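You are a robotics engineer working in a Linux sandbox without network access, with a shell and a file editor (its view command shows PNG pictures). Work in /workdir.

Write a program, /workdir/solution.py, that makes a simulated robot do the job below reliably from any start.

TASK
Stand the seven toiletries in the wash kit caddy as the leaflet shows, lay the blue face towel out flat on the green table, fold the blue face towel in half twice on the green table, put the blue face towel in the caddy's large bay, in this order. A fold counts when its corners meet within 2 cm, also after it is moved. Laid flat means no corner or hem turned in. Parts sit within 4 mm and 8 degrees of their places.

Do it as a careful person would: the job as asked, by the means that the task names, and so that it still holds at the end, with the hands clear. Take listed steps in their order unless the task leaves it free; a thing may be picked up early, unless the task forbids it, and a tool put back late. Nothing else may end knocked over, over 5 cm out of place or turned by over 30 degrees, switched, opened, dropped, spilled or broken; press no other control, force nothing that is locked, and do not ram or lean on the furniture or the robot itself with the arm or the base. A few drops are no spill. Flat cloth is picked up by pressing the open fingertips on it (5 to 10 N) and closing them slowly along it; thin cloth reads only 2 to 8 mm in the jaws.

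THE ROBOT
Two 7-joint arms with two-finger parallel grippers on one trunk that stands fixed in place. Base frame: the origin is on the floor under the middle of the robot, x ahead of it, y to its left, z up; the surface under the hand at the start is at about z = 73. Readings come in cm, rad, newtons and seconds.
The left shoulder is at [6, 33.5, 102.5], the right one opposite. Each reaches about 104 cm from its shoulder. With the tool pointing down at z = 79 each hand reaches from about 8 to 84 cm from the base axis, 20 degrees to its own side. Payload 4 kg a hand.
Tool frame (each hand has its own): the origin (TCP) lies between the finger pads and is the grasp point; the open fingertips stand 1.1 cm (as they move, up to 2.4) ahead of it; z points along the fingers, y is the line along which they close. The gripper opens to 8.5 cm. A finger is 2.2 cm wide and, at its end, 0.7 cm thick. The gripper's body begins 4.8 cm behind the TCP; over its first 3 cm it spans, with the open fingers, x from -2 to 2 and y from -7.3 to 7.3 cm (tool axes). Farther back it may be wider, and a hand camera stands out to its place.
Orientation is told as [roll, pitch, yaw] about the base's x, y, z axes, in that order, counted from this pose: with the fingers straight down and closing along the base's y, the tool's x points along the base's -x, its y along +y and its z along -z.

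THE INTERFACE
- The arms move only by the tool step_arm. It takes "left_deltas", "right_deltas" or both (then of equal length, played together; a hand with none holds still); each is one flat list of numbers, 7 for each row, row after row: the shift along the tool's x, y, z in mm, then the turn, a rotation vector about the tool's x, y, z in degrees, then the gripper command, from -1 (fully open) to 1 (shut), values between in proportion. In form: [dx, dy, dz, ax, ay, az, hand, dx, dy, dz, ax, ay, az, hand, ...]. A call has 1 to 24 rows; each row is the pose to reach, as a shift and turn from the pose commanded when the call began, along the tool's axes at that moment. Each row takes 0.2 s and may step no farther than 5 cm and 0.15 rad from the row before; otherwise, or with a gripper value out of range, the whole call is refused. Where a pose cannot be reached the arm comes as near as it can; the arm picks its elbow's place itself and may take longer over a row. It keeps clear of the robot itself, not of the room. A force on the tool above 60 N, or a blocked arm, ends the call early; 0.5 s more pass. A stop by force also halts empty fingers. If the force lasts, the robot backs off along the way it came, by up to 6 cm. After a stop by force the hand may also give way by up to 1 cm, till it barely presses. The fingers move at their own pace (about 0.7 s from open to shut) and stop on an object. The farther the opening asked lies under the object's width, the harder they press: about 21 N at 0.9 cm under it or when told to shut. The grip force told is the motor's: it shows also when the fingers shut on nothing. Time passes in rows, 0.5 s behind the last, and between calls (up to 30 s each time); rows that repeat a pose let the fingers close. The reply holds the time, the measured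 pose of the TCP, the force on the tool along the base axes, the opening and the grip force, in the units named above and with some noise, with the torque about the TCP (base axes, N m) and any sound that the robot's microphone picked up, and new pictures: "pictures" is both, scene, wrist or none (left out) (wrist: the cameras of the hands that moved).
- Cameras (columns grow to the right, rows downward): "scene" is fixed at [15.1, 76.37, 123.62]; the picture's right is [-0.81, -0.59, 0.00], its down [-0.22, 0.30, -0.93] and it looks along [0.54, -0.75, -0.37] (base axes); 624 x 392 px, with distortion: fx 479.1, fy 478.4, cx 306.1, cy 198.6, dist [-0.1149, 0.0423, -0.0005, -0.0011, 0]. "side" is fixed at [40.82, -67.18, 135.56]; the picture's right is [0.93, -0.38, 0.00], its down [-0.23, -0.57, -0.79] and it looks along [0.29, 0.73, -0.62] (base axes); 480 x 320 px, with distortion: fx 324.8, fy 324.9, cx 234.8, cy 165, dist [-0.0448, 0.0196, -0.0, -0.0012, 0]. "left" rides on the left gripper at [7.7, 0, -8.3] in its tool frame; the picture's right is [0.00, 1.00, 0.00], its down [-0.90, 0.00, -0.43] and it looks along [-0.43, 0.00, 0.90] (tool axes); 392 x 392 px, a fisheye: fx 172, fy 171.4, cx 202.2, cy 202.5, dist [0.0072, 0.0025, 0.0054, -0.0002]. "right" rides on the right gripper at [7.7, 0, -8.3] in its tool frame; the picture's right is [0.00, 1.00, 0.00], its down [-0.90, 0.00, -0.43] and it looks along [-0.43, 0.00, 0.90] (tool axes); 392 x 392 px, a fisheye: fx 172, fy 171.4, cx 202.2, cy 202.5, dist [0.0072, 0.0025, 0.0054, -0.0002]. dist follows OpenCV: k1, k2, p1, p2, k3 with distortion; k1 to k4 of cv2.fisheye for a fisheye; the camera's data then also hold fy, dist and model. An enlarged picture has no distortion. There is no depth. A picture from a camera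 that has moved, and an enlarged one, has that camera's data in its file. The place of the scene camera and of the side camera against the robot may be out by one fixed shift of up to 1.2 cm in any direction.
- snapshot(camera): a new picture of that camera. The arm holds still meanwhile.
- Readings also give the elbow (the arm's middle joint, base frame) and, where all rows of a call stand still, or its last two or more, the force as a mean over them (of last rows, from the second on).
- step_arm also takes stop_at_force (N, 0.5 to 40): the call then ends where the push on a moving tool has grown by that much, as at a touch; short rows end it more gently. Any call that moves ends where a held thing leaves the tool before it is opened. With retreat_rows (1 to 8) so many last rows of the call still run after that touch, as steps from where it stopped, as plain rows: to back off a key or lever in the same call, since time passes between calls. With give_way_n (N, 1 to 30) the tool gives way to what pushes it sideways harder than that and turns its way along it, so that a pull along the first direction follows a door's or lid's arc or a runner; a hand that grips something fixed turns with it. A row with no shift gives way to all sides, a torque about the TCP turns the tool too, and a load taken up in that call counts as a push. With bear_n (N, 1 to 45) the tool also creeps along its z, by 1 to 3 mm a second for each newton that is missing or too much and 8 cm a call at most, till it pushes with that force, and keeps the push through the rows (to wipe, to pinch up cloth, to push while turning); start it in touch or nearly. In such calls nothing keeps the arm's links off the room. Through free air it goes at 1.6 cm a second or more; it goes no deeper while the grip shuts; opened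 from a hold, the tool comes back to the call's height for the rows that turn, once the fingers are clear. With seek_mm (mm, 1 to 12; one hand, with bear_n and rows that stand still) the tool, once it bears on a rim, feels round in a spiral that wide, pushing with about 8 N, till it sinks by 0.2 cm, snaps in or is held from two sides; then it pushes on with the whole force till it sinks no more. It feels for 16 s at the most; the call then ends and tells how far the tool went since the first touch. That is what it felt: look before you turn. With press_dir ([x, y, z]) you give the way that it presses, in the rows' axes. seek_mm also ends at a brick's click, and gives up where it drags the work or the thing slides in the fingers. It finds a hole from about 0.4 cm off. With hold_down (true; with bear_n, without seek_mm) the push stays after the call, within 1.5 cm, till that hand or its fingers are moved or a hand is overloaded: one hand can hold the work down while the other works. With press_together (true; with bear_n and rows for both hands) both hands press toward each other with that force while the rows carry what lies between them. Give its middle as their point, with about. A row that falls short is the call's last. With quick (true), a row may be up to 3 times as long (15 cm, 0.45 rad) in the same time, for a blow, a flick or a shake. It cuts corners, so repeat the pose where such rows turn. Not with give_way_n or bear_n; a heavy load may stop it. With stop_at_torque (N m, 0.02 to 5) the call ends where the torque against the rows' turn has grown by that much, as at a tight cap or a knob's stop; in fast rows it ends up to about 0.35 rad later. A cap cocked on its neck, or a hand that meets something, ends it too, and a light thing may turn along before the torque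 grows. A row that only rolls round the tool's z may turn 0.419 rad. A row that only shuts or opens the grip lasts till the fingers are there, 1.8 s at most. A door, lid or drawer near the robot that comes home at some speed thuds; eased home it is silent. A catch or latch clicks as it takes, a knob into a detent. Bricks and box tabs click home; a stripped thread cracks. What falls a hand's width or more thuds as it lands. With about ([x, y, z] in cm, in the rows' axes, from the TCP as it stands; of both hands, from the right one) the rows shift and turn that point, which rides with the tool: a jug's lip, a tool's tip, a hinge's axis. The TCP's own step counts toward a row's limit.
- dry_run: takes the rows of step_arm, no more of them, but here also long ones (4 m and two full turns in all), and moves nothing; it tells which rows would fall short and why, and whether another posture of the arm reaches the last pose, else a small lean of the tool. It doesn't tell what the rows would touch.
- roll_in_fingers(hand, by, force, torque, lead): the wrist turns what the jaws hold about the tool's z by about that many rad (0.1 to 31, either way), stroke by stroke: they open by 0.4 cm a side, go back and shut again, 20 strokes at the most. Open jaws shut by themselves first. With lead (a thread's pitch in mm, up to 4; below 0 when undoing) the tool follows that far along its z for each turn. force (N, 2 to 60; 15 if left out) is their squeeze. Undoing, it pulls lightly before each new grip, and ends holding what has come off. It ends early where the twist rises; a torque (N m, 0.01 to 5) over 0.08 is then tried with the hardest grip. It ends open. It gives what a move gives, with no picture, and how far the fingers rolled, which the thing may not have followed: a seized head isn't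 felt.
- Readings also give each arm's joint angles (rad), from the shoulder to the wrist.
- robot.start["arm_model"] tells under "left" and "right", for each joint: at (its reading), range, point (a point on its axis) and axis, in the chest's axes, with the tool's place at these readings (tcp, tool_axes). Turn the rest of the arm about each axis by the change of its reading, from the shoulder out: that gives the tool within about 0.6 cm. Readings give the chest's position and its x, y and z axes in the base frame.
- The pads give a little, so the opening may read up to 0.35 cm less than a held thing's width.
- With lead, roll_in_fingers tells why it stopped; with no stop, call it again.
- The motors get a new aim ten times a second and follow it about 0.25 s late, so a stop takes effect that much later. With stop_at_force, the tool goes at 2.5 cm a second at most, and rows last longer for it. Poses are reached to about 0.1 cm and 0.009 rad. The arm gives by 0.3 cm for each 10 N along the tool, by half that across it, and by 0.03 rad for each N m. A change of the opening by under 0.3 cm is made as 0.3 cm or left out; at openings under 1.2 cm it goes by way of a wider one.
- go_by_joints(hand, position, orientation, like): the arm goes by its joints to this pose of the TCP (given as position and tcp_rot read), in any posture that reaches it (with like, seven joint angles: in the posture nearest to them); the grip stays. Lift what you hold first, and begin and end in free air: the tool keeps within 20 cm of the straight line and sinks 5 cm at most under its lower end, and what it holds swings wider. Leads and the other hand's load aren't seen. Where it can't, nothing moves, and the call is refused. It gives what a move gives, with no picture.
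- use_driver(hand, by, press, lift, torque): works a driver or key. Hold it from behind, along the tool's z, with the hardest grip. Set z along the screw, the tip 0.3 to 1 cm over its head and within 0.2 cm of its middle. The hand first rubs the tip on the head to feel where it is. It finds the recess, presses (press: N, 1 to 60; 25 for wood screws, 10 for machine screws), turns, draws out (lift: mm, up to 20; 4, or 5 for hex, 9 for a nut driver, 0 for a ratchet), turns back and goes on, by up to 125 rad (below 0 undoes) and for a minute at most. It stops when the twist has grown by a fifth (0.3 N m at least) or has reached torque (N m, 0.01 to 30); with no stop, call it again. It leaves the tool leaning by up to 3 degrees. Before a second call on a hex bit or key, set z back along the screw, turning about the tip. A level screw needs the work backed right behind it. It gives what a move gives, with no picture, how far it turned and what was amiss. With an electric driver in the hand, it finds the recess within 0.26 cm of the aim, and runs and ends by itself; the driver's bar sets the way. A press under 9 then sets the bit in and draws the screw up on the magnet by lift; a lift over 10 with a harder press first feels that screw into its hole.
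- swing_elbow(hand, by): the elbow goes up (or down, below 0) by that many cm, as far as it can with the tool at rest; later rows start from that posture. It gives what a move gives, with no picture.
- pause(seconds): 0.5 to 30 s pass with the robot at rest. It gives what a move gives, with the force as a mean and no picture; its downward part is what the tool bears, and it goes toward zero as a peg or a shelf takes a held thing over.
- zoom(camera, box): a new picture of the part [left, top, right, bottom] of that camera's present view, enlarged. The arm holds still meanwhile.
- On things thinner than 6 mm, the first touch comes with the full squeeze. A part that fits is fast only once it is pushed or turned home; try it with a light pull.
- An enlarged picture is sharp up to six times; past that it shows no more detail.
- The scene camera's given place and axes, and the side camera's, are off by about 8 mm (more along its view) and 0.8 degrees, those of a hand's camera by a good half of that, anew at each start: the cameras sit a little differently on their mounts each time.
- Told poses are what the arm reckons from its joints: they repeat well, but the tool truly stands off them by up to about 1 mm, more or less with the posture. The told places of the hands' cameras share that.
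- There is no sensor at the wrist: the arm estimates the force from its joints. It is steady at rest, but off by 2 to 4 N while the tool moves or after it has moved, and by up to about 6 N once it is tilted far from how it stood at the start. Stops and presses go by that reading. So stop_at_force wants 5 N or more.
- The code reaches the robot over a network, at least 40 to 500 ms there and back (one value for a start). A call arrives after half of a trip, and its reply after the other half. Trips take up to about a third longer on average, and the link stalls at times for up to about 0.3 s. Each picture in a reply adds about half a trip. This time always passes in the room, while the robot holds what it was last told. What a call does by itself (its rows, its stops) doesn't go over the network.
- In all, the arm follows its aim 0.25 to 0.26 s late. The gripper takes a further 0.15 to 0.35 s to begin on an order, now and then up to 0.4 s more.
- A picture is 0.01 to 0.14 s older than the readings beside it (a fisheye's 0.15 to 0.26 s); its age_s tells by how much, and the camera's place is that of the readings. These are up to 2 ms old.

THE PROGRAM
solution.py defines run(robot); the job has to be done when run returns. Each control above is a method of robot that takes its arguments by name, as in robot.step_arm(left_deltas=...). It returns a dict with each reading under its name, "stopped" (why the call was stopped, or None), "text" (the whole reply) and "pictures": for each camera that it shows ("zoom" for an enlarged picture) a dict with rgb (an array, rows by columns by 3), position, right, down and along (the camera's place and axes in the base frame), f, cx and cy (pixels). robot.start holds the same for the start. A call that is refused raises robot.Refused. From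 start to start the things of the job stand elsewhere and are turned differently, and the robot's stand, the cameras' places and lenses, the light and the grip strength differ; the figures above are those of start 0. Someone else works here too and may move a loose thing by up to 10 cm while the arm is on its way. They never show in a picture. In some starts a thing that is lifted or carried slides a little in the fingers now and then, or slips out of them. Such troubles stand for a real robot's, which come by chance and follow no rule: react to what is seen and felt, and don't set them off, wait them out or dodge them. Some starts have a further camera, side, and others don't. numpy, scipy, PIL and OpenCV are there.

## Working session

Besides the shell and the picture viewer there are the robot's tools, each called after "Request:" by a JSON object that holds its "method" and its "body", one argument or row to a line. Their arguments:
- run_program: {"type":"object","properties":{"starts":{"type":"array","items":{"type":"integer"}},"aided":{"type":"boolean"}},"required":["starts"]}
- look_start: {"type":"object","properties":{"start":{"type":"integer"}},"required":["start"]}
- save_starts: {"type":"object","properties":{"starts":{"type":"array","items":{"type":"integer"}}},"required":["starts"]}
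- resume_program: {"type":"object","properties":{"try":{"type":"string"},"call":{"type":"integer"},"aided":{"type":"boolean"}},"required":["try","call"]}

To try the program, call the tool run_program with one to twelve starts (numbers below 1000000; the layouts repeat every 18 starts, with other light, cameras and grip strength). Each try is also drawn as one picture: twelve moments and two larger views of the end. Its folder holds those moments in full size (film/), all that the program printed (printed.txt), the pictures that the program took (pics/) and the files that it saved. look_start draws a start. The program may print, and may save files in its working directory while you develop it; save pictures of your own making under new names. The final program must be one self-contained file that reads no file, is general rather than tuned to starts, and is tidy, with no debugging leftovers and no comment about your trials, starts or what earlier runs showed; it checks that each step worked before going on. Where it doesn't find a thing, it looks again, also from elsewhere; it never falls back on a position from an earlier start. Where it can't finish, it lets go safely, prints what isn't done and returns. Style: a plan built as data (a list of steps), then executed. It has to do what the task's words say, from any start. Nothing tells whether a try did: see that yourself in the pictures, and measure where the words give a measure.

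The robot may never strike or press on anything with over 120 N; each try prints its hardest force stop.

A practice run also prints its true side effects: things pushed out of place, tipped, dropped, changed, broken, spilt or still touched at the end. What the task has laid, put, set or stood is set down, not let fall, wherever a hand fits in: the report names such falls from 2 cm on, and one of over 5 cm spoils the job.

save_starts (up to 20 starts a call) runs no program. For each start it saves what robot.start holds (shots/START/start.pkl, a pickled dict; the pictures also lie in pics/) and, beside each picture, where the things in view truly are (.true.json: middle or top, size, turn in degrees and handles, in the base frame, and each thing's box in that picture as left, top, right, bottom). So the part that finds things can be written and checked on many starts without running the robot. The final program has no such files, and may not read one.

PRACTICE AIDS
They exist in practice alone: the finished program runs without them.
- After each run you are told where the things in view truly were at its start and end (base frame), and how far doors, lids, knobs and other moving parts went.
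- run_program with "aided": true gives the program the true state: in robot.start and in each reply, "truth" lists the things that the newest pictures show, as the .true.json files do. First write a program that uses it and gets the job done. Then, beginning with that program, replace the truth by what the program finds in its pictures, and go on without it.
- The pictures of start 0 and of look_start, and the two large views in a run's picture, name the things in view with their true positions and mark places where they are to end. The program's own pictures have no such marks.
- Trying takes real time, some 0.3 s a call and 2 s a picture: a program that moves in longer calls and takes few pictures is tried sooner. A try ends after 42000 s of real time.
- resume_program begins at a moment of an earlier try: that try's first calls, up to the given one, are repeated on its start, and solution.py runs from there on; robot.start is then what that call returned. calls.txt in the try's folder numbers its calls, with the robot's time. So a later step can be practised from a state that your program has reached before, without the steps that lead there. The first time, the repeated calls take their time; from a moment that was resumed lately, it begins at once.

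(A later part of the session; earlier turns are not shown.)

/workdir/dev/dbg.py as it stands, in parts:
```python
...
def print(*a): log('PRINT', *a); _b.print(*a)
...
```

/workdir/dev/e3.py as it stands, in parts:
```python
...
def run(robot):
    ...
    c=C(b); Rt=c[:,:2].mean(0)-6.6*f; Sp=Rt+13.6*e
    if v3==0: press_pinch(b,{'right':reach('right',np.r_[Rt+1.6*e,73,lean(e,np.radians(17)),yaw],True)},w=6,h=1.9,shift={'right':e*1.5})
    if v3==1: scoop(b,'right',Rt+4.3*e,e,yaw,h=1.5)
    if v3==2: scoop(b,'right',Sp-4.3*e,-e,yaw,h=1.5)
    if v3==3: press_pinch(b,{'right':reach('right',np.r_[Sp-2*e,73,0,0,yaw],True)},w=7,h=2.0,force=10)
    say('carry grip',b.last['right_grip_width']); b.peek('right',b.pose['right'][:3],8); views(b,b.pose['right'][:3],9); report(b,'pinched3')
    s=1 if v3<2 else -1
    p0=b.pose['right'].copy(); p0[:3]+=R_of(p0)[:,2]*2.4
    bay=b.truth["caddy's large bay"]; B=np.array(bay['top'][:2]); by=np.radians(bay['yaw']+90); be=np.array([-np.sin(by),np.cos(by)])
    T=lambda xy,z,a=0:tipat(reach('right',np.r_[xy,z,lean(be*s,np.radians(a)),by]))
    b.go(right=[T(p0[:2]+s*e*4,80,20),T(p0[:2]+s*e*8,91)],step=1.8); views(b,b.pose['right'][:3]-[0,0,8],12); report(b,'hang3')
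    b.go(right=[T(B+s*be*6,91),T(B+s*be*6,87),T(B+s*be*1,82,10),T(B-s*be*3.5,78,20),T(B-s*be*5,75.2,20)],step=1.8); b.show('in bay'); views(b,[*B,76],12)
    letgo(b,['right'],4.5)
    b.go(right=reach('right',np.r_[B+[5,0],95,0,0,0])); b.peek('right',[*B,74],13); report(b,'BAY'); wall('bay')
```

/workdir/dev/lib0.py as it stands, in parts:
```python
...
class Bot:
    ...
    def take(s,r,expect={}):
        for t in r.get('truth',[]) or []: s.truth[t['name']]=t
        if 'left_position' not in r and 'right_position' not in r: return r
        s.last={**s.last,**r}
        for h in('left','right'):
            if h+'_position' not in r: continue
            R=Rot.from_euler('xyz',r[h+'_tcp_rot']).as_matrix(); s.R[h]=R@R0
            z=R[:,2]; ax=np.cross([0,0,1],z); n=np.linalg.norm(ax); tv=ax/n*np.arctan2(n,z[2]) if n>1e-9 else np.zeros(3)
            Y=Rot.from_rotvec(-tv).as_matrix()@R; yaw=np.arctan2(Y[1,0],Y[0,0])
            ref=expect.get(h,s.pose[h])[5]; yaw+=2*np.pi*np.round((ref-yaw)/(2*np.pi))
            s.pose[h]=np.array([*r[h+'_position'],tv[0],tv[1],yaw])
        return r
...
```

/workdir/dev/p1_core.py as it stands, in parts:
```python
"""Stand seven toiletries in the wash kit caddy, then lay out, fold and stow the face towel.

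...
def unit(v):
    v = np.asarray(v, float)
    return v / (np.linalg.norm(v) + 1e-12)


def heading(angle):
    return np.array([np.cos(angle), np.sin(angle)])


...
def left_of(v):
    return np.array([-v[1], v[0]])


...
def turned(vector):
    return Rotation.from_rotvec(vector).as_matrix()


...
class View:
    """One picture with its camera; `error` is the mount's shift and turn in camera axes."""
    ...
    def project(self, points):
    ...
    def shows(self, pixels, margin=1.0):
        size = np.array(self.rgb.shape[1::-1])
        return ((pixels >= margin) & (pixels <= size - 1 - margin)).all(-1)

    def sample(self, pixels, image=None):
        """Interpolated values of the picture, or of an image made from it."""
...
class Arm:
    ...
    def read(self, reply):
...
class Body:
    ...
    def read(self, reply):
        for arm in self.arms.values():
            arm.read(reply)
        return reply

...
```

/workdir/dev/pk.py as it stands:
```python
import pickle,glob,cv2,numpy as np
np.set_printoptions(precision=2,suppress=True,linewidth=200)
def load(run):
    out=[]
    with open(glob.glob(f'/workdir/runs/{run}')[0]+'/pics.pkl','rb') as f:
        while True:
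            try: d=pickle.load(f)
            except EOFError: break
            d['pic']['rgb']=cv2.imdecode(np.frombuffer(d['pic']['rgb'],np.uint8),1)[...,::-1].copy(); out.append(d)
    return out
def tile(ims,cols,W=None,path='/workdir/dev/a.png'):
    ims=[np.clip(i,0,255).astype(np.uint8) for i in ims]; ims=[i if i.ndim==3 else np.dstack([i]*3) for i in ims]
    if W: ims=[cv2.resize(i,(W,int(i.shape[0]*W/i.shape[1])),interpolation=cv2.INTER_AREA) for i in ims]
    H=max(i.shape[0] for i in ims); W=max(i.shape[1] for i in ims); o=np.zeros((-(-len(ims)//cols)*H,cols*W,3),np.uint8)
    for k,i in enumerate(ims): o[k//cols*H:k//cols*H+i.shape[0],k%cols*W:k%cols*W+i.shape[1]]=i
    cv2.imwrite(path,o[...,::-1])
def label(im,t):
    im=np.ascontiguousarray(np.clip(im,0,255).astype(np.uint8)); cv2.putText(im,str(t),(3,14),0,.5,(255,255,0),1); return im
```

```bash
cd /workdir; cut -c1-200 runs/007_start7/log.txt | grep -v zoom | head -50; grep -c . runs/007*/log.txt; grep -h -E "REFUSED|STOP|SOUND|wall" runs/007*/log.txt | cut -c1-260
cd dev; python3 -c "
from pk import *
P=[d for d in load('007_start6') if d['kind']=='zoom']
print(len(P))
tile([label(d['pic']['rgb'],i) for i,d in enumerate(P[:12])],4)
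"
```

```text
#1 5s go_b swing L[ 34.98  52.03 103.05][ 0  0 52] F[ 0 -2  1] w8.53 g0 q[-1.5  0.3 -1.1  1.8  0.2  1.3  2.6]
#2 20s go_b swing R[ 53.86 -30.05 107.52][  0   0 -40] F[-1  0 -1] w8.53 g0 q[-0.2  0.4 -0.4  1.2  0.1  1.5  2.3]
#4 24s go_b swing R[ 50.68 -26.41  91.52][  0   0 -34] F[0 0 0] w8.53 g0 q[-0.   0.5 -0.3  1.7  0.2  1.   2.3]
#6 28s go_b swing R[ 44.   -29.75  91.54][  0   0 -92] F[1 1 0] w8.53 g0 q[-0.2  0.4 -0.3  1.9  0.1  0.9  1.3]
#8 35s go_b swing R[ 36.6  -22.25 103.5 ][   0    0 -178] F[0 0 0] w8.53 g0 q[-0.6  0.2 -1.   1.8  0.1  1.3 -0.5]
#11 41s go_b swing R[ 41.25 -14.91  90.48][  0   0 114] F[-2  1  1] w8.53 g0 q[ 0.2  0.4 -0.3  1.9  0.1  0.9 -1.8]
#13 53s go_b swing R[ 41.44 -27.01  96.23][  0 -23 -29] F[0 0 1] w8.53 g0 q[-0.4  0.2 -0.9  2.2  0.7  0.8  1.7]
#15 63s go_b swing R[ 46.2  -25.62  96.2 ][  0 -23  91] F[-2  0  0] w8.53 g0 q[-0.1  0.3  0.   1.8 -0.5  1.1 -1.2]
#17 73s go_b swing R[ 44.23 -43.74 105.55][  0   0 -90] F[0 0 1] w8.53 g0 q[-0.6  0.2 -0.5  1.6  0.1  1.4  1.7]
#19 77s go_b swing R[ 38.22 -29.72 105.55][  0   0 -90] F[2 0 0] w8.53 g0 q[-0.8  0.1 -1.   1.8  0.1  1.3  1.4]
#21 81s go_b swing R[ 38.25  -7.64 105.5 ][  0   0 -90] F[ 2 -1  1] w8.53 g0 q[ 0.3  0.3 -0.5  1.5  0.1  1.4  0.8]
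#23 84s step  R[ 32.62 -20.12  89.52][  0   0 -90] F[-1  1  1] w8.53 g0 q[ 0.1  0.2 -0.4  2.2  0.1  0.7  1. ]
#25 87s step  R[ 32.76 -15.2   88.02][  0   0 -90] F[ 0 -1  0] w8.53 g0 q[ 0.3  0.3 -0.4  2.1  0.2  0.7  0.8]
#27 90s step  R[ 35.48 -45.18  89.42][  0   0 -90] F[-1  0  1] w8.53 g0 q[-0.6  0.3 -0.2  2.1  0.1  0.8  1.9]
#29 92s step  R[ 35.62 -40.35  88.1 ][  0   0 -90] F[-1  0  1] w8.53 g0 q[-0.5  0.3 -0.3  2.2  0.1  0.7  1.7]
#31 95s step  R[ 27.83 -39.01  89.5 ][  0   0 -90] F[ 0 -1  1] w8.53 g0 q[-0.5  0.1 -0.3  2.4  0.   0.7  1.8]
#33 97s step  R[ 27.92 -34.23  88.02][  0   0 -90] F[-1 -1  0] w8.53 g0 q[-0.4  0.1 -0.4  2.4  0.1  0.6  1.6]
#35 100s step  R[ 49.23 -44.07  89.45][  0   0 -90] F[0 0 1] w8.53 g0 q[-0.4  0.5 -0.3  1.7  0.2  0.9  1.7]
#37 102s step  R[ 49.07 -39.33  87.98][  0   0 -90] F[ 0 -1  1] w8.53 g0 q[-0.3  0.5 -0.2  1.8  0.2  0.9  1.6]
#39 104s step  R[ 34.05 -37.52  89.52][  1   0 -90] F[ 1 -1  1] w8.53 g0 q[-0.4  0.2 -0.3  2.2  0.1  0.7  1.6]
#41 106s step  R[ 34.1  -32.87  88.02][  0   0 -90] F[ 0 -1  1] w8.53 g0 q[-0.3  0.2 -0.3  2.3  0.1  0.7  1.4]
#43 110s step  R[32.96 -0.58 89.55][  0   0 -90] F[-1  0  1] w8.53 g0 q[ 0.6  0.5 -0.4  1.8  0.2  0.9  0.5]
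#45 112s step  R[33.1   4.1  87.98][  0   0 -90] F[-1  0  1] w8.53 g0 q[ 0.7  0.6 -0.4  1.7  0.3  0.9  0.4]
#47 115s step  R[ 33.49 -26.68  89.51][  0   0 -90] F[-2  2  0] w8.53 g0 q[-0.1  0.2 -0.4  2.2  0.1  0.7  1.2]
#49 118s step  R[ 33.56 -21.97  88.08][  0   0 -90] F[-2  0  0] w8.53 g0 q[ 0.   0.3 -0.4  2.2  0.2  0.7  1. ]
#51 123s go_b swing R[ 52.68   5.43 101.5 ][  0   0 -29] F[ 0 -1 -1] w8.53 g0 q[ 0.6  0.8 -0.3  0.8  0.2  1.6  1.8]
#53 128s go_b swing R[ 44.98 -12.   100.04][0 0 0] F[1 1 1] w8.53 g0 q[ 0.2  0.4 -0.4  1.6  0.2  1.2  2.5]
#54 139s go_b swing L[ 39.99  13.99 103.99][  0 -58 -90] F[ 0  1 -3] w8.53 g0 q[-0.6  0.4 -0.6  2.  -0.9  1.2 -0.9]
#55 142s step  R[ 45.01 -11.9   99.97][  0   0 -90] F[-1  1  0] w8.53 g0 q[ 0.4  0.4 -0.1  1.6  0.   1.2  1. ]
#56 143s step grip R[ 45.02 -11.94  99.96][  0   0 -90] F[-1  1  0] w8.53 g0 q[ 0.4  0.4 -0.1  1.6  0.   1.2  1. ]
#58 146s step grip R[ 45.02 -11.94  99.95][  0   0 -90] F[-1  1  0] w4.52 g0 q[ 0.4  0.4 -0.1  1.6  0.   1.2  1. ]
#60 148s step grip R[ 45.02 -11.94  99.96][  0   0 -90] F[-1  1  0] w2.52 g0 q[ 0.4  0.4 -0.1  1.6  0.   1.2  1. ]
#62 152s step  R[ 44.98 -12.05  99.98][   0    0 -180] F[0 0 1] w2.52 g0 q[ 0.6  0.4  0.2  1.6 -0.1  1.2 -0.4]
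wall 173 sim 152.2 cpu 2
runs/007_start0/log.txt:64
runs/007_start14/log.txt:64
runs/007_start6/log.txt:64
runs/007_start7/log.txt:64
runs/007_start9/log.txt:64
wall 118 sim 111.0 cpu 2
wall 172 sim 154.6 cpu 2
wall 135 sim 129.5 cpu 2
wall 173 sim 152.2 cpu 2
wall 128 sim 119.7 cpu 2
30
```

View /workdir/dev/a.png

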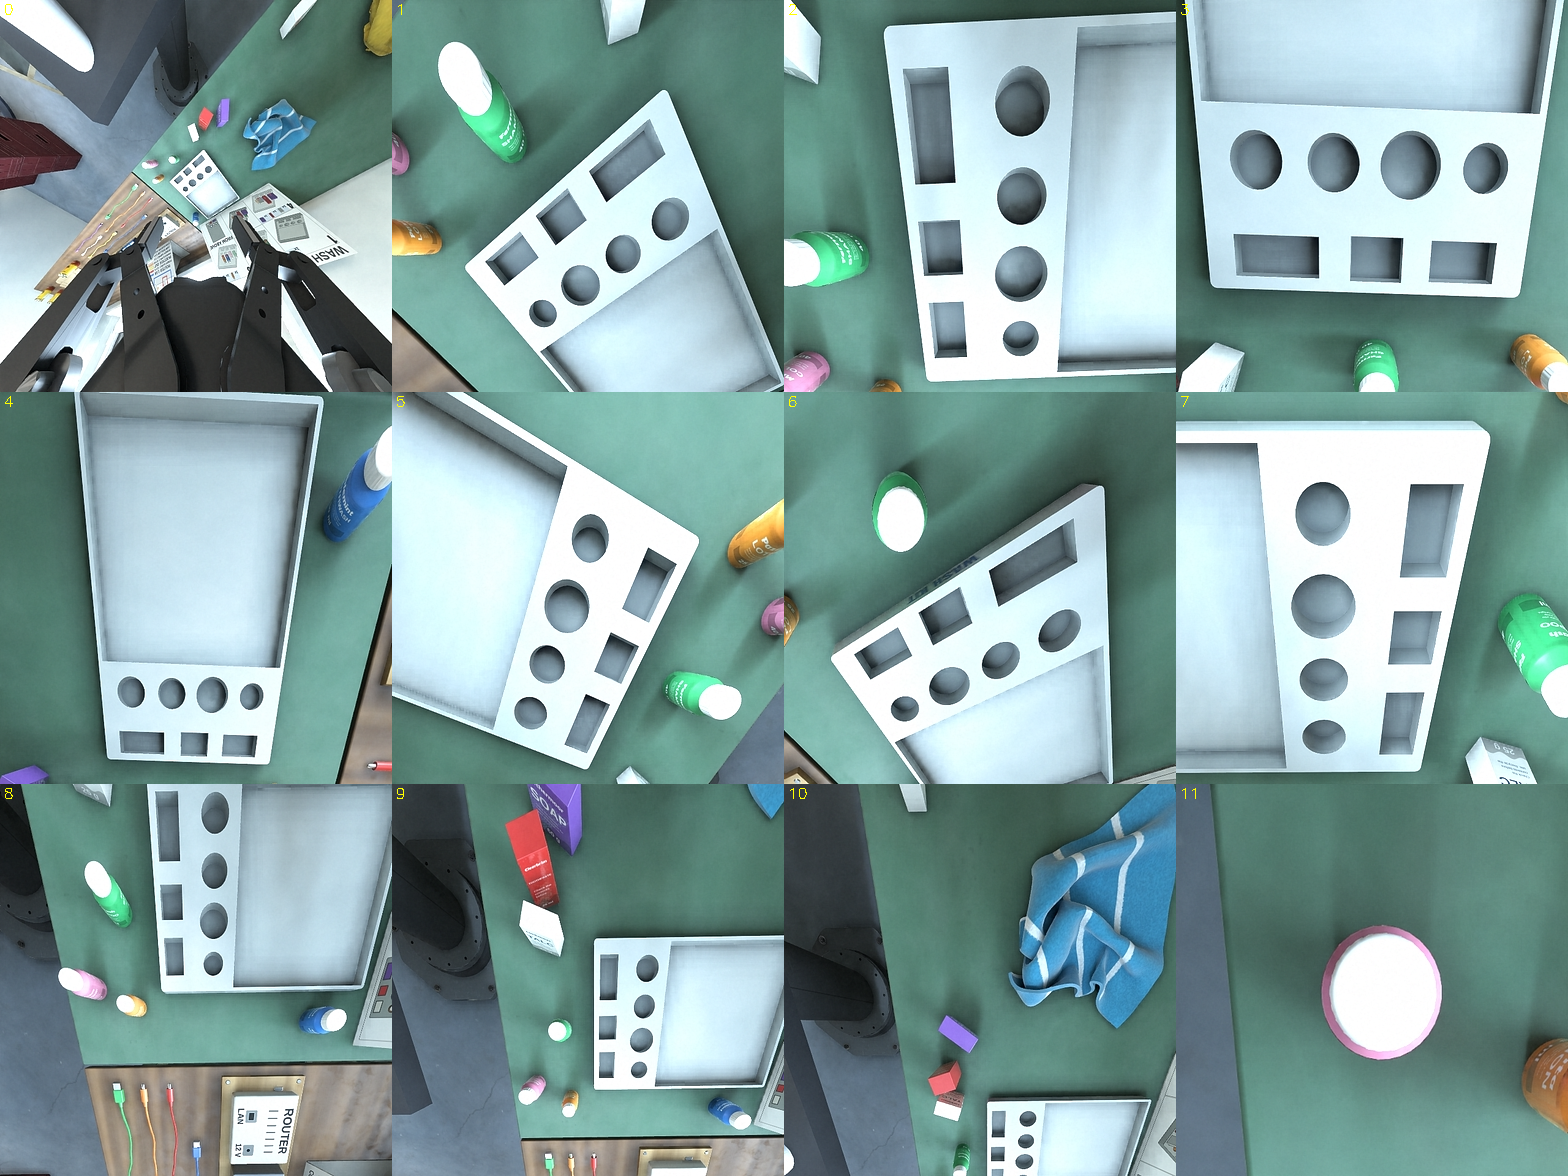

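```bash
cd /workdir/dev; python3 -c "
from pk import *
P=[d for d in load('007_start6') if d['kind']=='zoom']
tile([label(d['pic']['rgb'],i+12) for i,d in enumerate(P[12:30])],6,260)
"
```

```text
(no output)
```

View /workdir/dev/a.png

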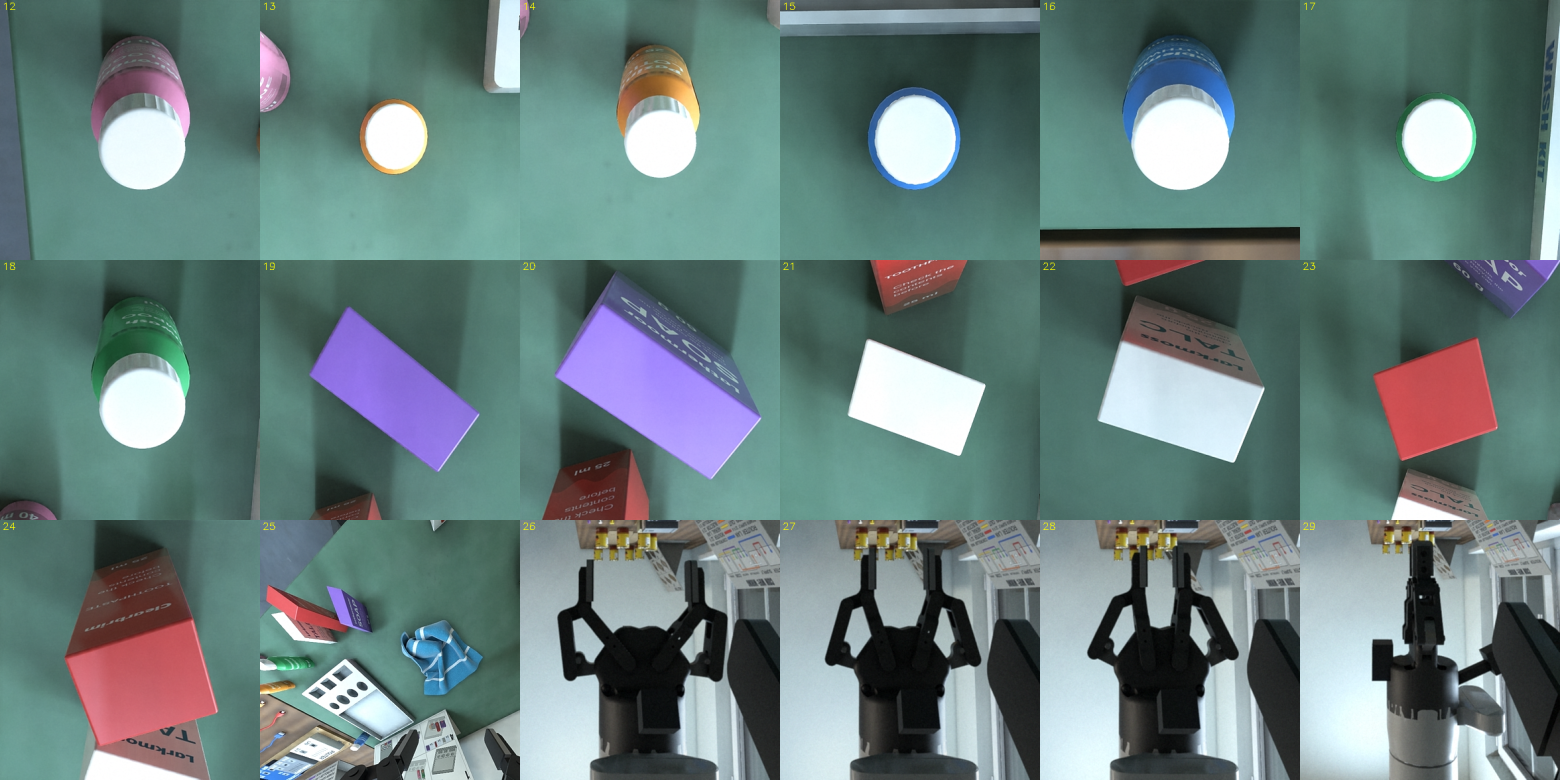

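```bash
cd /workdir/dev; cat > t1.py <<'E'
from pk import *
exec(open('p1_core.py').read())
P=[d for d in load('007_start6') if d['kind']=='zoom']
print(P[3]['truth']['wash kit caddy']); print(P[3]['truth']['shampoo bottle']); print(P[3]['truth']["caddy's large bay"])
ims=[]
def grid(im,x0,y0,s,n):
    im=np.ascontiguousarray(im.astype(np.uint8))
    return im
for k in (2,3):
    v=View(P[k]['pic']); C=np.array(P[k]['truth']['wash kit caddy']['centre'])
    s=0.03; X,Y=np.meshgrid(np.arange(11,-11,-s),np.arange(-2,-15,-s))
    pts=np.dstack([C[0]+Y,C[1]+X,np.full(X.shape,75.4)]); im=v.sample(v.project(pts)); im=np.ascontiguousarray(im.astype(np.uint8))
    for g in range(-11,12): cv2.line(im,(int((11-g)/s),0),(int((11-g)/s),8),(255,0,0),1); cv2.putText(im,str(g),(int((11-g)/s)-6,20),0,.35,(255,0,0),1)
    for g in range(-15,-1): cv2.line(im,(0,int((-2-g)/s)),(8,int((-2-g)/s)),(255,0,0),1); cv2.putText(im,str(g),(10,int((-2-g)/s)+4),0,.35,(255,0,0),1)
    ims.append(im)
for k,ax in ((26,0),(27,0),(28,0),(29,1)):
    v=View(P[k]['pic']); r=P[k]['read']; T=np.array(r['right_position'])
    s=0.04; X,Z=np.meshgrid(np.arange(-14.6,14.6,s*(1 if ax else 1)),np.arange(14,-3.3,-s))
    pts=np.dstack([T[0]+X,T[1]+0*X+(1.1 if not ax else 0),T[2]+Z]); im=255*(v.sample(v.project(pts))/255)**.5; im=np.ascontiguousarray(im.astype(np.uint8))
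    for g in range(-14,15,2): cv2.line(im,(int((g+14.6)/s),0),(int((g+14.6)/s),999),(255,0,0),1); cv2.putText(im,str(g),(int((g+14.6)/s)+2,12),0,.4,(255,255,0),1)
    for g in range(-2,14,2): cv2.line(im,(0,int((14-g)/s)),(999,int((14-g)/s)),(255,0,0),1); cv2.putText(im,str(g),(2,int((14-g)/s)-2),0,.4,(255,255,0),1)
    ims.append(im)
tile(ims,2)
E
python3 t1.py
```

```text
{'name': 'wash kit caddy', 'centre': [63.3, -32.0, 74.2], 'size': [19.8, 28.2, 2.4], 'yaw': -90.0, 'tilt': 0, 'foot_top_z': [73.0, 75.4]}
{'name': 'shampoo bottle', 'centre': [44.3, -32.8, 77.4], 'size': [2.8, 2.8, 8.8], 'yaw': -42.0, 'tilt': 0, 'foot_top_z': [73.0, 81.8]}
{'name': "caddy's large bay", 'top': [68.1, -32.0, 73.4], 'size': [18.6, 17.4], 'yaw': -90.0}
```

View /workdir/dev/a.png

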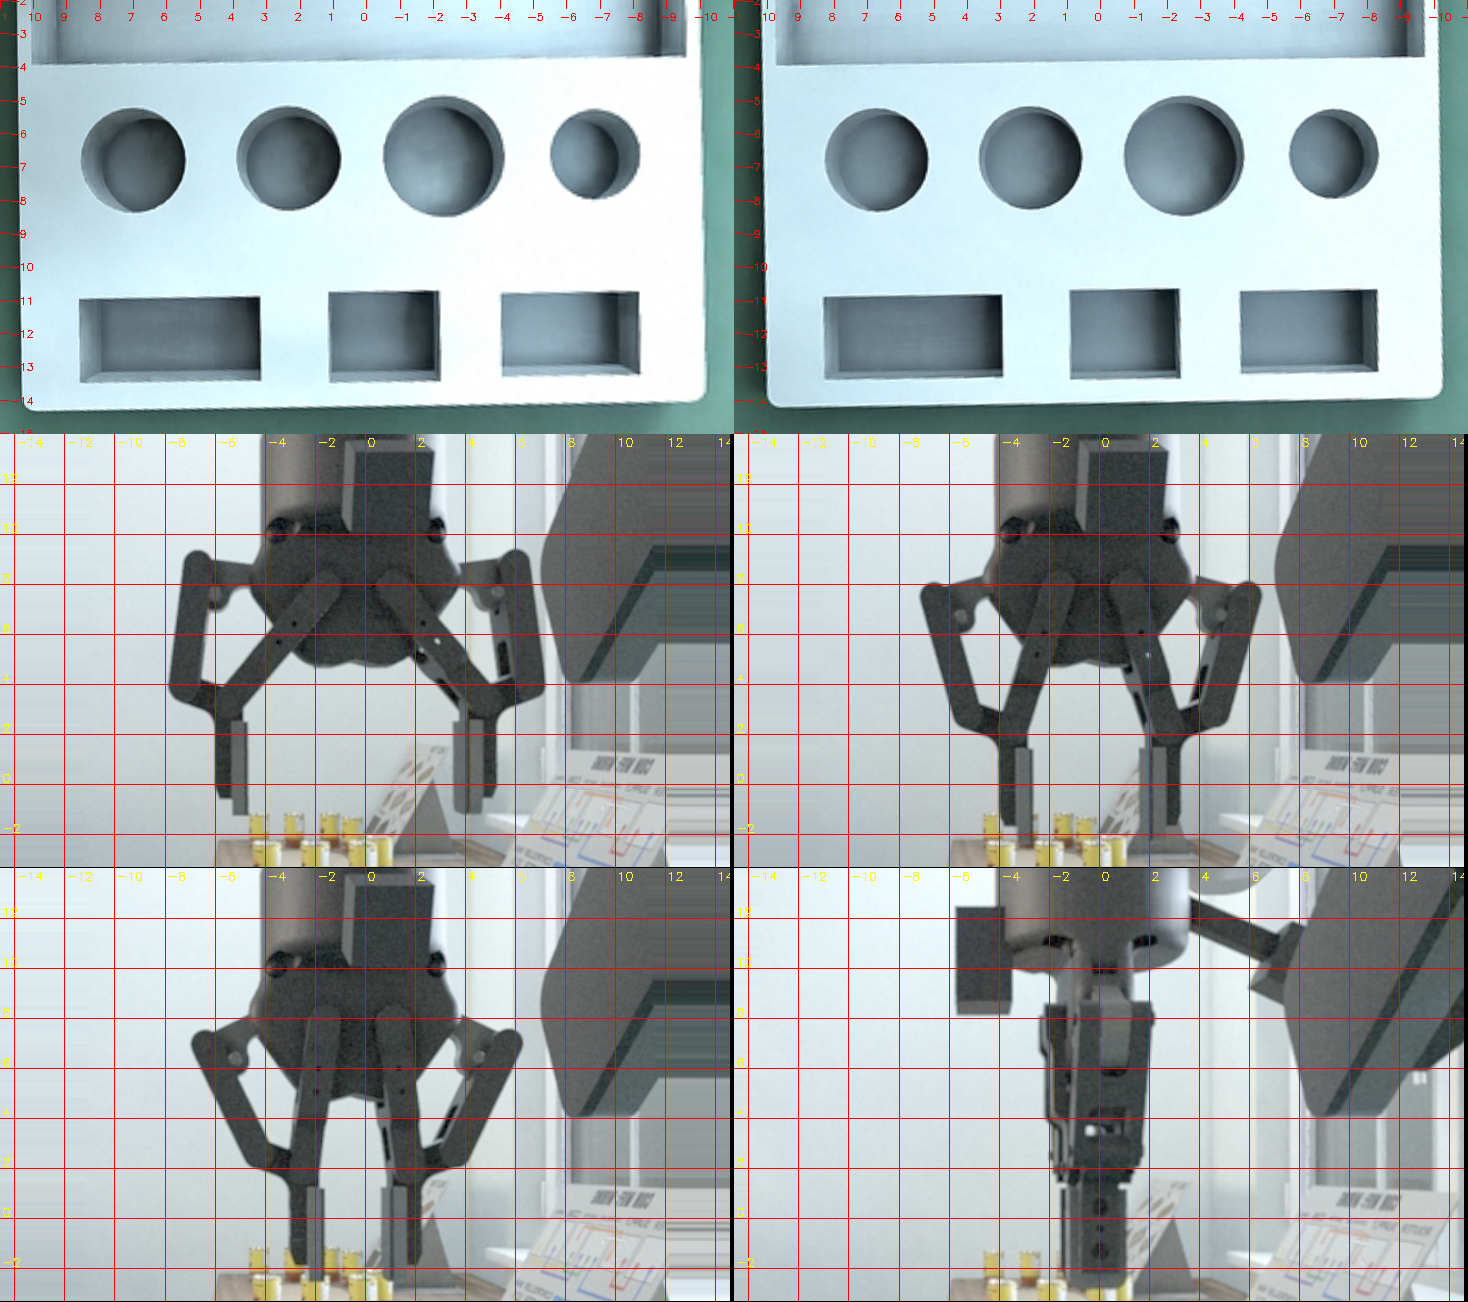

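```bash
cd /workdir/dev
cat > p2_edges.py <<'E'


# ---------------------------------------------------------------- fitting outlines to pictures

def ring(middle, radius, count=32):
    """Points on a level circle, and the directions along it (counterclockwise)."""
    outward = heading(np.linspace(0, 2 * np.pi, count, endpoint=False)).T
    flat = np.zeros((count, 1))
    return np.stack([middle + np.hstack([radius * outward, flat]), np.hstack([left_of(outward.T).T, flat])], 1)


def stroke(start, end, count=8, spare=0.25):
    """Points on a straight edge, and the direction along it."""
    start, end = np.asarray(start, float), np.asarray(end, float)
    along = unit(end - start)
    points = np.linspace(start + spare * along, end - spare * along, count)
    return np.stack([points, np.tile(along, (count, 1))], 1)


def rectangle(middle, size, count=8, spare=0.25):
    corners = middle + np.array([[1, -1, 0], [1, 1, 0], [-1, 1, 0], [-1, -1, 0]]) * [size[0] / 2, size[1] / 2, 0]
    return np.vstack([stroke(corners[k - 1], corners[k], count, spare) for k in range(4)])


def reverse(outline):
    return outline * [[1.0], [-1.0]]


def placed(outline, origin, axes):
    return outline @ axes.T + [origin, np.zeros(3)]


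class Trace:
    """Where a picture shows an outline: the first clear step of colour, coming from its left side."""

    def __init__(self, view, outline, reach):
        points = outline[:, 0]
        pixels = view.project(points)
        along = view.project(points + 0.01 * outline[:, 1]) - pixels
        self.across = -left_of(-along.T).T / np.linalg.norm(along, axis=1, keepdims=True)
        self.scale = np.abs((points - view.place) @ view.axes[:, 2]) / view.focal[0]
        span = int(np.clip(reach / np.median(self.scale), 2, 60)) + 3
        steps = np.arange(-span, span + 1)
        lines = pixels[:, None] + steps[:, None] * self.across[:, None]
        beside = left_of(self.across.T).T[:, None]
        colours = np.mean([view.sample(lines + k * beside) for k in (-2, -1, 0, 1, 2)], 0)
        change = np.linalg.norm(colours[:, 2:] - colours[:, :-2], axis=2)
        before = np.cumsum(np.maximum(change - 8, 0), 1)
        merit = np.minimum(change, 40 + 0.1 * change)[:, 2:-1] - 0.5 * before[:, :-3]
        rows, best = np.arange(len(points)), merit.argmax(1) + 2
        for _ in range(2):
            best = np.clip(best + (change[rows, best + 1] > change[rows, best]), 1, change.shape[1] - 2)
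        low, peak, high = (change[rows, best + k] for k in (-1, 0, 1))
        offset = steps[best + 1] + np.clip(0.5 * (high - low) / np.maximum(2 * peak - low - high, 1e-6), -1, 1)
        self.pixels = pixels + offset[:, None] * self.across
        self.inside = view.shows(lines[:, 0]) & view.shows(lines[:, -1])
        self.found = self.inside & (peak > 12)

    def misses(self, view, outline):
        """How far each point of the outline lies from the traced edge."""
        return ((view.project(outline[:, 0]) - self.pixels) * self.across).sum(1) * self.scale * self.found


def fit_outlines(scene, guess, reaches, spread=None):
    """Tunes the numbers for which scene(numbers) gives pairs of a view and an outline.

    Returns the numbers and the share of the outlines that then lies on an edge.
    """
    numbers = guess = np.array(guess, float)
    weight = 0.0 if spread is None else 0.02 / np.asarray(spread)
    for reach in reaches:
        traces = [Trace(view, outline, reach) for view, outline in scene(numbers)]

        def misses(values):
            return np.concatenate([trace.misses(*pair) for trace, pair in zip(traces, scene(values))])

        numbers = least_squares(lambda values: np.r_[misses(values), (values - guess) * weight], numbers,
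                                loss="cauchy", f_scale=max(0.02, reach / 5), max_nfev=25).x
    found = np.concatenate([trace.found for trace in traces])
    inside = np.concatenate([trace.inside for trace in traces])
    return numbers, float((found & (np.abs(misses(numbers)) < 0.06)).sum() / max(inside.sum(), 0.5 * len(inside)))
E
cat > t2.py <<'E'
from pk import *
import time
exec(open('p1_core.py').read()+open('p2_edges.py').read())
G0=np.array([-6.8,6.9,3.1,-6.8,2.3,3.1,-6.8,-2.45,3.6,-6.8,-7.0,2.7, -12.1,5.8,2.5,5.3, -12.05,-.5,2.7,3.3, -12.1,-6.3,2.5,4.1, 4.8,17.4,18.6])
def outline(g):
    o=[reverse(ring([g[3*k],g[3*k+1],0],g[3*k+2]/2)) for k in range(4)]+[reverse(rectangle([g[12+4*k],g[13+4*k],0],g[14+4*k:16+4*k])) for k in range(3)]
    return np.vstack(o+[reverse(rectangle([g[24],0,0],g[25:27],16,1)),rectangle([0,0,0],[28.2,19.8],16,1)])
for s in (0,6,7,9,14):
    P=[d for d in load(f'007_start{s}') if d['kind']=='zoom']; t=P[3]['truth']['wash kit caddy']
    def scene(n,g=None):
        o=placed(outline(G0+(n[9:] if len(n)>9 else 0)),[n[0],n[1],75.4],turned([0,0,n[2]]))
        return [(View(d['pic'],n[3:9]),o) for d in P[1:8]]
    t0=time.time()
    n,sh=fit_outlines(scene,[*t['centre'][:2],np.radians(t['yaw']+90),0,0,0,0,0,0],(.8,.6,.4,.3,.2))
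    n,sh=fit_outlines(scene,np.r_[n,G0*0],(.2,.15,.1))
    print(s,n[:2]-t['centre'][:2],np.degrees(n[2]).round(2),n[3:6],np.degrees(n[6:9]),round(sh,2),round(time.time()-t0,1)); print('  ',G0+n[9:])
    rs=[]
    for v,o in scene(n):
        tr=Trace(v,o,.1); m=tr.misses(v,o)[tr.found]; rs.append(np.median(np.abs(m)))
    print('  ',np.array(rs)*10,'mm')
    if s==6:
        ims=[]
        for v,o in scene(n):
            im=cv2.resize(v.rgb,None,fx=1,fy=1); tr=Trace(v,o,.3)
            for p in tr.pixels[tr.found]: cv2.circle(im,tuple(int(round(a)) for a in p),1,(255,0,0),-1)
            ims.append(im)
        tile(ims[:6],3)
E
python3 t2.py
```

```text
0 [-0.05  0.06] 0.35 [ 0.02 -0.24  0.71] [-0.42 -0.05 -0.56] 0.9 4.1
   [ -6.88   6.59   2.96  -6.88   2.1    2.96  -6.88  -2.4    3.46  -6.88  -6.79   2.57 -12.07   5.59   2.39   5.17 -12.08  -0.61   2.59   3.16 -12.08  -6.     2.39   3.99 -34.73 -61.3   18.96]
   [1.01 0.14 0.08 0.11 0.06 0.08 0.08] mm
6 [-0.03  0.01] -0.03 [-0.26 -0.34  0.79] [-0.23 -0.1   0.87] 0.96 4.4
   [ -6.9    6.59   3.01  -6.9    2.09   3.    -6.9   -2.4    3.51  -6.9   -6.8    2.6  -12.09   5.59   2.43   5.23 -12.09  -0.61   2.62   3.21 -12.09  -6.     2.42   4.03   4.18  16.56  18.08]
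   [0.07 0.05 0.05 0.08 0.03 0.1  0.12] mm
7 [ 0.04 -0.08] -0.28 [ 0.06  0.03 -0.24] [-0.07 -0.64  1.03] 0.99 3.6
   [ -6.89   6.59   2.95  -6.89   2.1    2.94  -6.89  -2.39   3.44  -6.9   -6.78   2.53 -12.07   5.59   2.38   5.17 -12.08  -0.59   2.57   3.16 -12.08  -5.98   2.36   3.96   4.22  16.59  18.9 ]
   [0.11 0.09 0.13 0.18 0.09 0.07 0.2 ] mm
9 [-0.07 -0.05] 2.91 [ 0.1  -0.05 -0.29] [-0.08  0.21 -0.04] 0.91 3.7
   [ -6.88   6.6    2.96  -6.88   2.11   2.96  -6.88  -2.39   3.47  -6.88  -6.79   2.56 -12.07   5.6    2.4    5.18 -12.08  -0.59   2.59   3.18 -12.08  -5.99   2.4    4.     4.22  16.59  18.94]
   [0.18 0.08 0.12 0.12 0.06 0.08 0.62] mm
14 [ 0.03 -0.06] 5.77 [-0.46  0.    0.94] [-0.01  0.31  0.18] 0.99 3.5
   [ -6.89   6.59   2.97  -6.89   2.1    2.97  -6.89  -2.39   3.48  -6.89  -6.78   2.57 -12.08   5.59   2.4    5.18 -12.08  -0.6    2.6    3.18 -12.08  -5.98   2.4    4.     4.39  16.97  18.95]
   [0.06 0.05 0.06 0.13 0.06 0.15 0.1 ] mm
```

```bash
cd /workdir/dev
cat > t3.py <<'E'
from pk import *
import time,pickle
exec(open('p1_core.py').read()+open('p2_edges.py').read())
def outline():
    o=[reverse(ring([-6.9,v,0],d/2)) for v,d in((6.6,3),(2.1,3),(-2.4,3.5),(-6.8,2.6))]+[reverse(rectangle([-12.1,v,0],s)) for v,s in((5.6,(2.4,5.2)),(-.6,(2.6,3.2)),(-6,(2.4,4)))]
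    return np.vstack(o+[rectangle([0,0,0],[28.2,19.8],12,1),stroke([-3.9,-9.3,0],[-3.9,9.3,0],12,1)])
O=outline(); ERR={}
names=sorted(n for n in ['cologne bottle','lotion bottle','mouthwash bottle','shampoo bottle','soap box','talc box','toothpaste box'])
for s in (0,6,7,9,14):
    P=[d for d in load(f'007_start{s}') if d['kind']=='zoom']; t=P[3]['truth']['wash kit caddy']
    for sub in ((1,2,3,4,5,6,7),(1,3,5),(1,3,5,8,9),(2,4,8,9)):
        def scene(n):
            o=placed(O,[n[0],n[1],75.4],turned([0,0,n[2]]))
            return [(View(P[k]['pic'],n[3:9]),o) for k in sub]
        n,sh=fit_outlines(scene,[*t['centre'][:2],np.radians(t['yaw']+90),0,0,0,0,0,0],(.8,.6,.4,.3,.2,.12),[9,9,1,.5,.5,.5,.01,.01,.01])
        print(s,sub,n[:2]-t['centre'][:2],np.degrees(n[2]).round(2),n[3:6],np.degrees(n[6:9]),round(sh,2))
        if len(sub)==7: ERR[s]=n[3:9]
    for i,nm in enumerate(names):
        t=P[11+2*i]['truth'][nm]; top=73+t['size'][2]
        vs=[View(P[11+2*i+k]['pic'],ERR[s]) for k in(0,1)]
        if 'bottle' in nm:
            n,sh=fit_outlines(lambda n:[(v,ring([n[0],n[1],n[2]],n[3])) for v in vs],[*t['centre'][:2],top,t['size'][0]*.38],(.3,.2,.1))
        else:
            n,sh=fit_outlines(lambda n:[(v,placed(rectangle([0,0,0],n[3:5]),n[:3],turned([0,0,n[5]]))) for v in vs],[*t['centre'][:2],top,*t['size'][:2],np.radians(t['yaw'])],(.3,.2,.1))
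        print('      ',nm[:5],n[:3]-[*t['centre'][:2],top],n[3:],round(sh,2),t['size'])
pickle.dump(ERR,open('err007.pkl','wb'))
E
python3 t3.py
```

```text
0 (1, 2, 3, 4, 5, 6, 7) [-0.03  0.07] 0.36 [ 0.03 -0.21  0.68] [-0.4  -0.06 -0.57] 0.87
0 (1, 3, 5) [ 0.03 -0.01] -0.03 [-0.12 -0.23  0.71] [-0.3  -0.02 -0.1 ] 0.94
0 (1, 3, 5, 8, 9) [ 0.02 -0.04] -0.28 [-0.11 -0.28  0.68] [-0.44 -0.13  0.09] 0.82
0 (2, 4, 8, 9) [-0.02 -0.  ] -0.15 [ 0.1  -0.17  0.7 ] [-0.31 -0.38 -0.16] 0.85
       colog [ 0.12 -0.11 -0.09] [1.04] 1.0 [2.8, 2.8, 8.8]
       lotio [ 0.07 -0.02 -0.27] [0.92] 0.94 [2.4, 2.4, 8.0]
       mouth [ 0.05 -0.01 -0.31] [1.25] 1.0 [3.3, 3.3, 7.8]
       shamp [ 0.04 -0.03 -0.19] [1.05] 1.0 [2.8, 2.8, 8.8]
       soap  [ 0.08 -0.02  0.01] [ 4.96  2.16 -2.11] 0.88 [5.0, 2.2, 7.2]
       talc  [-0.04 -0.12 -0.26] [3.84 2.21 2.59] 0.83 [3.8, 2.2, 7.6]
       tooth [0.08 0.02 0.22] [ 2.83  2.35 -0.56] 0.88 [3.0, 2.4, 10.5]
6 (1, 2, 3, 4, 5, 6, 7) [-0.03  0.01] -0.03 [-0.26 -0.34  0.78] [-0.24 -0.09  0.86] 0.95
6 (1, 3, 5) [-0.03  0.14] 0.81 [-0.25 -0.34  0.78] [-0.23  0.27  0.1 ] 0.95
6 (1, 3, 5, 8, 9) [-0.02 -0.  ] -0.16 [-0.18 -0.39  0.78] [-0.31 -0.29  0.87] 0.94
6 (2, 4, 8, 9) [-0.    0.02] -0.24 [-0.14 -0.42  0.75] [-0.33 -0.39  0.91] 0.94
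       colog [0.02 0.04 0.18] [1.03] 0.91 [2.8, 2.8, 8.8]
       lotio [0.02 0.05 0.13] [0.89] 0.95 [2.4, 2.4, 8.0]
       mouth [ 0.05 -0.13 -0.34] [1.24] 0.98 [3.3, 3.3, 7.8]
       shamp [ 0.03 -0.    0.01] [1.02] 0.97 [2.8, 2.8, 8.8]
       soap  [-0.09  0.08  0.18] [4.82 2.14 2.52] 1.0 [5.0, 2.2, 7.2]
       talc  [ 0.   -0.05  0.15] [3.73 2.16 2.81] 0.97 [3.8, 2.2, 7.6]
       tooth [-0.05 -0.04  0.07] [ 2.9   2.28 -2.85] 1.0 [3.0, 2.4, 10.5]
7 (1, 2, 3, 4, 5, 6, 7) [ 0.05 -0.07] -0.24 [ 0.06  0.09 -0.3 ] [-0.   -0.61  0.94] 0.89
7 (1, 3, 5) [0.05 0.12] 0.94 [ 0.05  0.11 -0.32] [ 0.01 -0.12 -0.11] 0.91
7 (1, 3, 5, 8, 9) [ 0.05 -0.02] -0.01 [ 0.08  0.13 -0.33] [ 0.03 -0.56  0.71] 0.79
7 (2, 4, 8, 9) [0.09 0.01] -0.08 [ 0.16  0.06 -0.35] [-0.01 -0.68  0.74] 0.73
       colog [ 0.03 -0.09 -0.04] [1.03] 0.98 [2.8, 2.8, 8.8]
       lotio [ 0.01 -0.11 -0.08] [0.9] 0.97 [2.4, 2.4, 8.0]
       mouth [ 0.14 -0.07 -0.05] [1.23] 1.0 [3.3, 3.3, 7.8]
       shamp [ 0.06 -0.04  0.02] [1.04] 1.0 [2.8, 2.8, 8.8]
       soap  [ 0.06 -0.02  0.1 ] [ 4.92  2.14 -1.42] 0.97 [5.0, 2.2, 7.2]
       talc  [ 0.1  -0.1   0.06] [3.76 2.19 2.13] 1.0 [3.8, 2.2, 7.6]
       tooth [ 0.09 -0.06 -0.07] [2.95 2.4  1.96] 0.94 [3.0, 2.4, 10.5]
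9 (1, 2, 3, 4, 5, 6, 7) [-0.06 -0.04] 2.94 [ 0.12 -0.03 -0.31] [-0.07  0.19 -0.09] 0.86
9 (1, 3, 5) [-0.05 -0.03] 2.86 [ 0.13 -0.03 -0.27] [-0.    0.09 -0.03] 0.97
9 (1, 3, 5, 8, 9) [-0.06 -0.02] 2.92 [ 0.11 -0.08 -0.3 ] [-0.15  0.17 -0.09] 0.8
9 (2, 4, 8, 9) [-0.12  0.01] 3.28 [-0.06 -0.07 -0.36] [-0.22  0.59 -0.28] 0.79
       colog [ 0.12 -0.04 -0.11] [1.13] 0.58 [2.8, 2.8, 8.8]
       lotio [-0.04 -0.03 -0.14] [0.91] 0.81 [2.4, 2.4, 8.0]
       mouth [-0.02 -0.03 -0.44] [1.28] 0.77 [3.3, 3.3, 7.8]
       shamp [-0.03 -0.09  0.07] [1.03] 0.98 [2.8, 2.8, 8.8]
       soap  [-0.02 -0.01  0.34] [ 4.9   2.11 -3.01] 0.97 [5.0, 2.2, 7.2]
       talc  [ 0.03 -0.01  0.02] [3.78 2.18 1.68] 1.0 [3.8, 2.2, 7.6]
       tooth [-0.09  0.03  0.07] [ 2.96  2.32 -2.75] 0.88 [3.0, 2.4, 10.5]
14 (1, 2, 3, 4, 5, 6, 7) [ 0.03 -0.04] 5.79 [-0.45  0.02  0.9 ] [-0.01  0.3   0.15] 0.95
14 (1, 3, 5) [ 0.04 -0.03] 5.91 [-0.46  0.04  0.91] [0.03 0.37 0.04] 0.96
14 (1, 3, 5, 8, 9) [ 0.03 -0.02] 6.0 [-0.46  0.01  0.89] [-0.04  0.41 -0.06] 0.88
14 (2, 4, 8, 9) [ 0.03 -0.  ] 6.04 [-0.47  0.01  0.86] [-0.07  0.47 -0.08] 0.88
       colog [ 0.07 -0.01 -0.02] [1.03] 1.0 [2.8, 2.8, 8.8]
       lotio [-0.01 -0.02 -0.05] [0.9] 1.0 [2.4, 2.4, 8.0]
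       mouth [-0.02  0.01 -0.08] [1.23] 1.0 [3.3, 3.3, 7.8]
       shamp [-0.   -0.    0.01] [1.04] 1.0 [2.8, 2.8, 8.8]
       soap  [ 0.07 -0.04 -0.03] [ 4.96  2.17 -1.54] 1.0 [5.0, 2.2, 7.2]
       talc  [ 0.01 -0.02  0.01] [ 3.76  2.2  -1.3 ] 1.0 [3.8, 2.2, 7.6]
       tooth [ 0.01 -0.05 -0.1 ] [ 2.96  2.39 -1.25] 1.0 [3.0, 2.4, 10.5]
```

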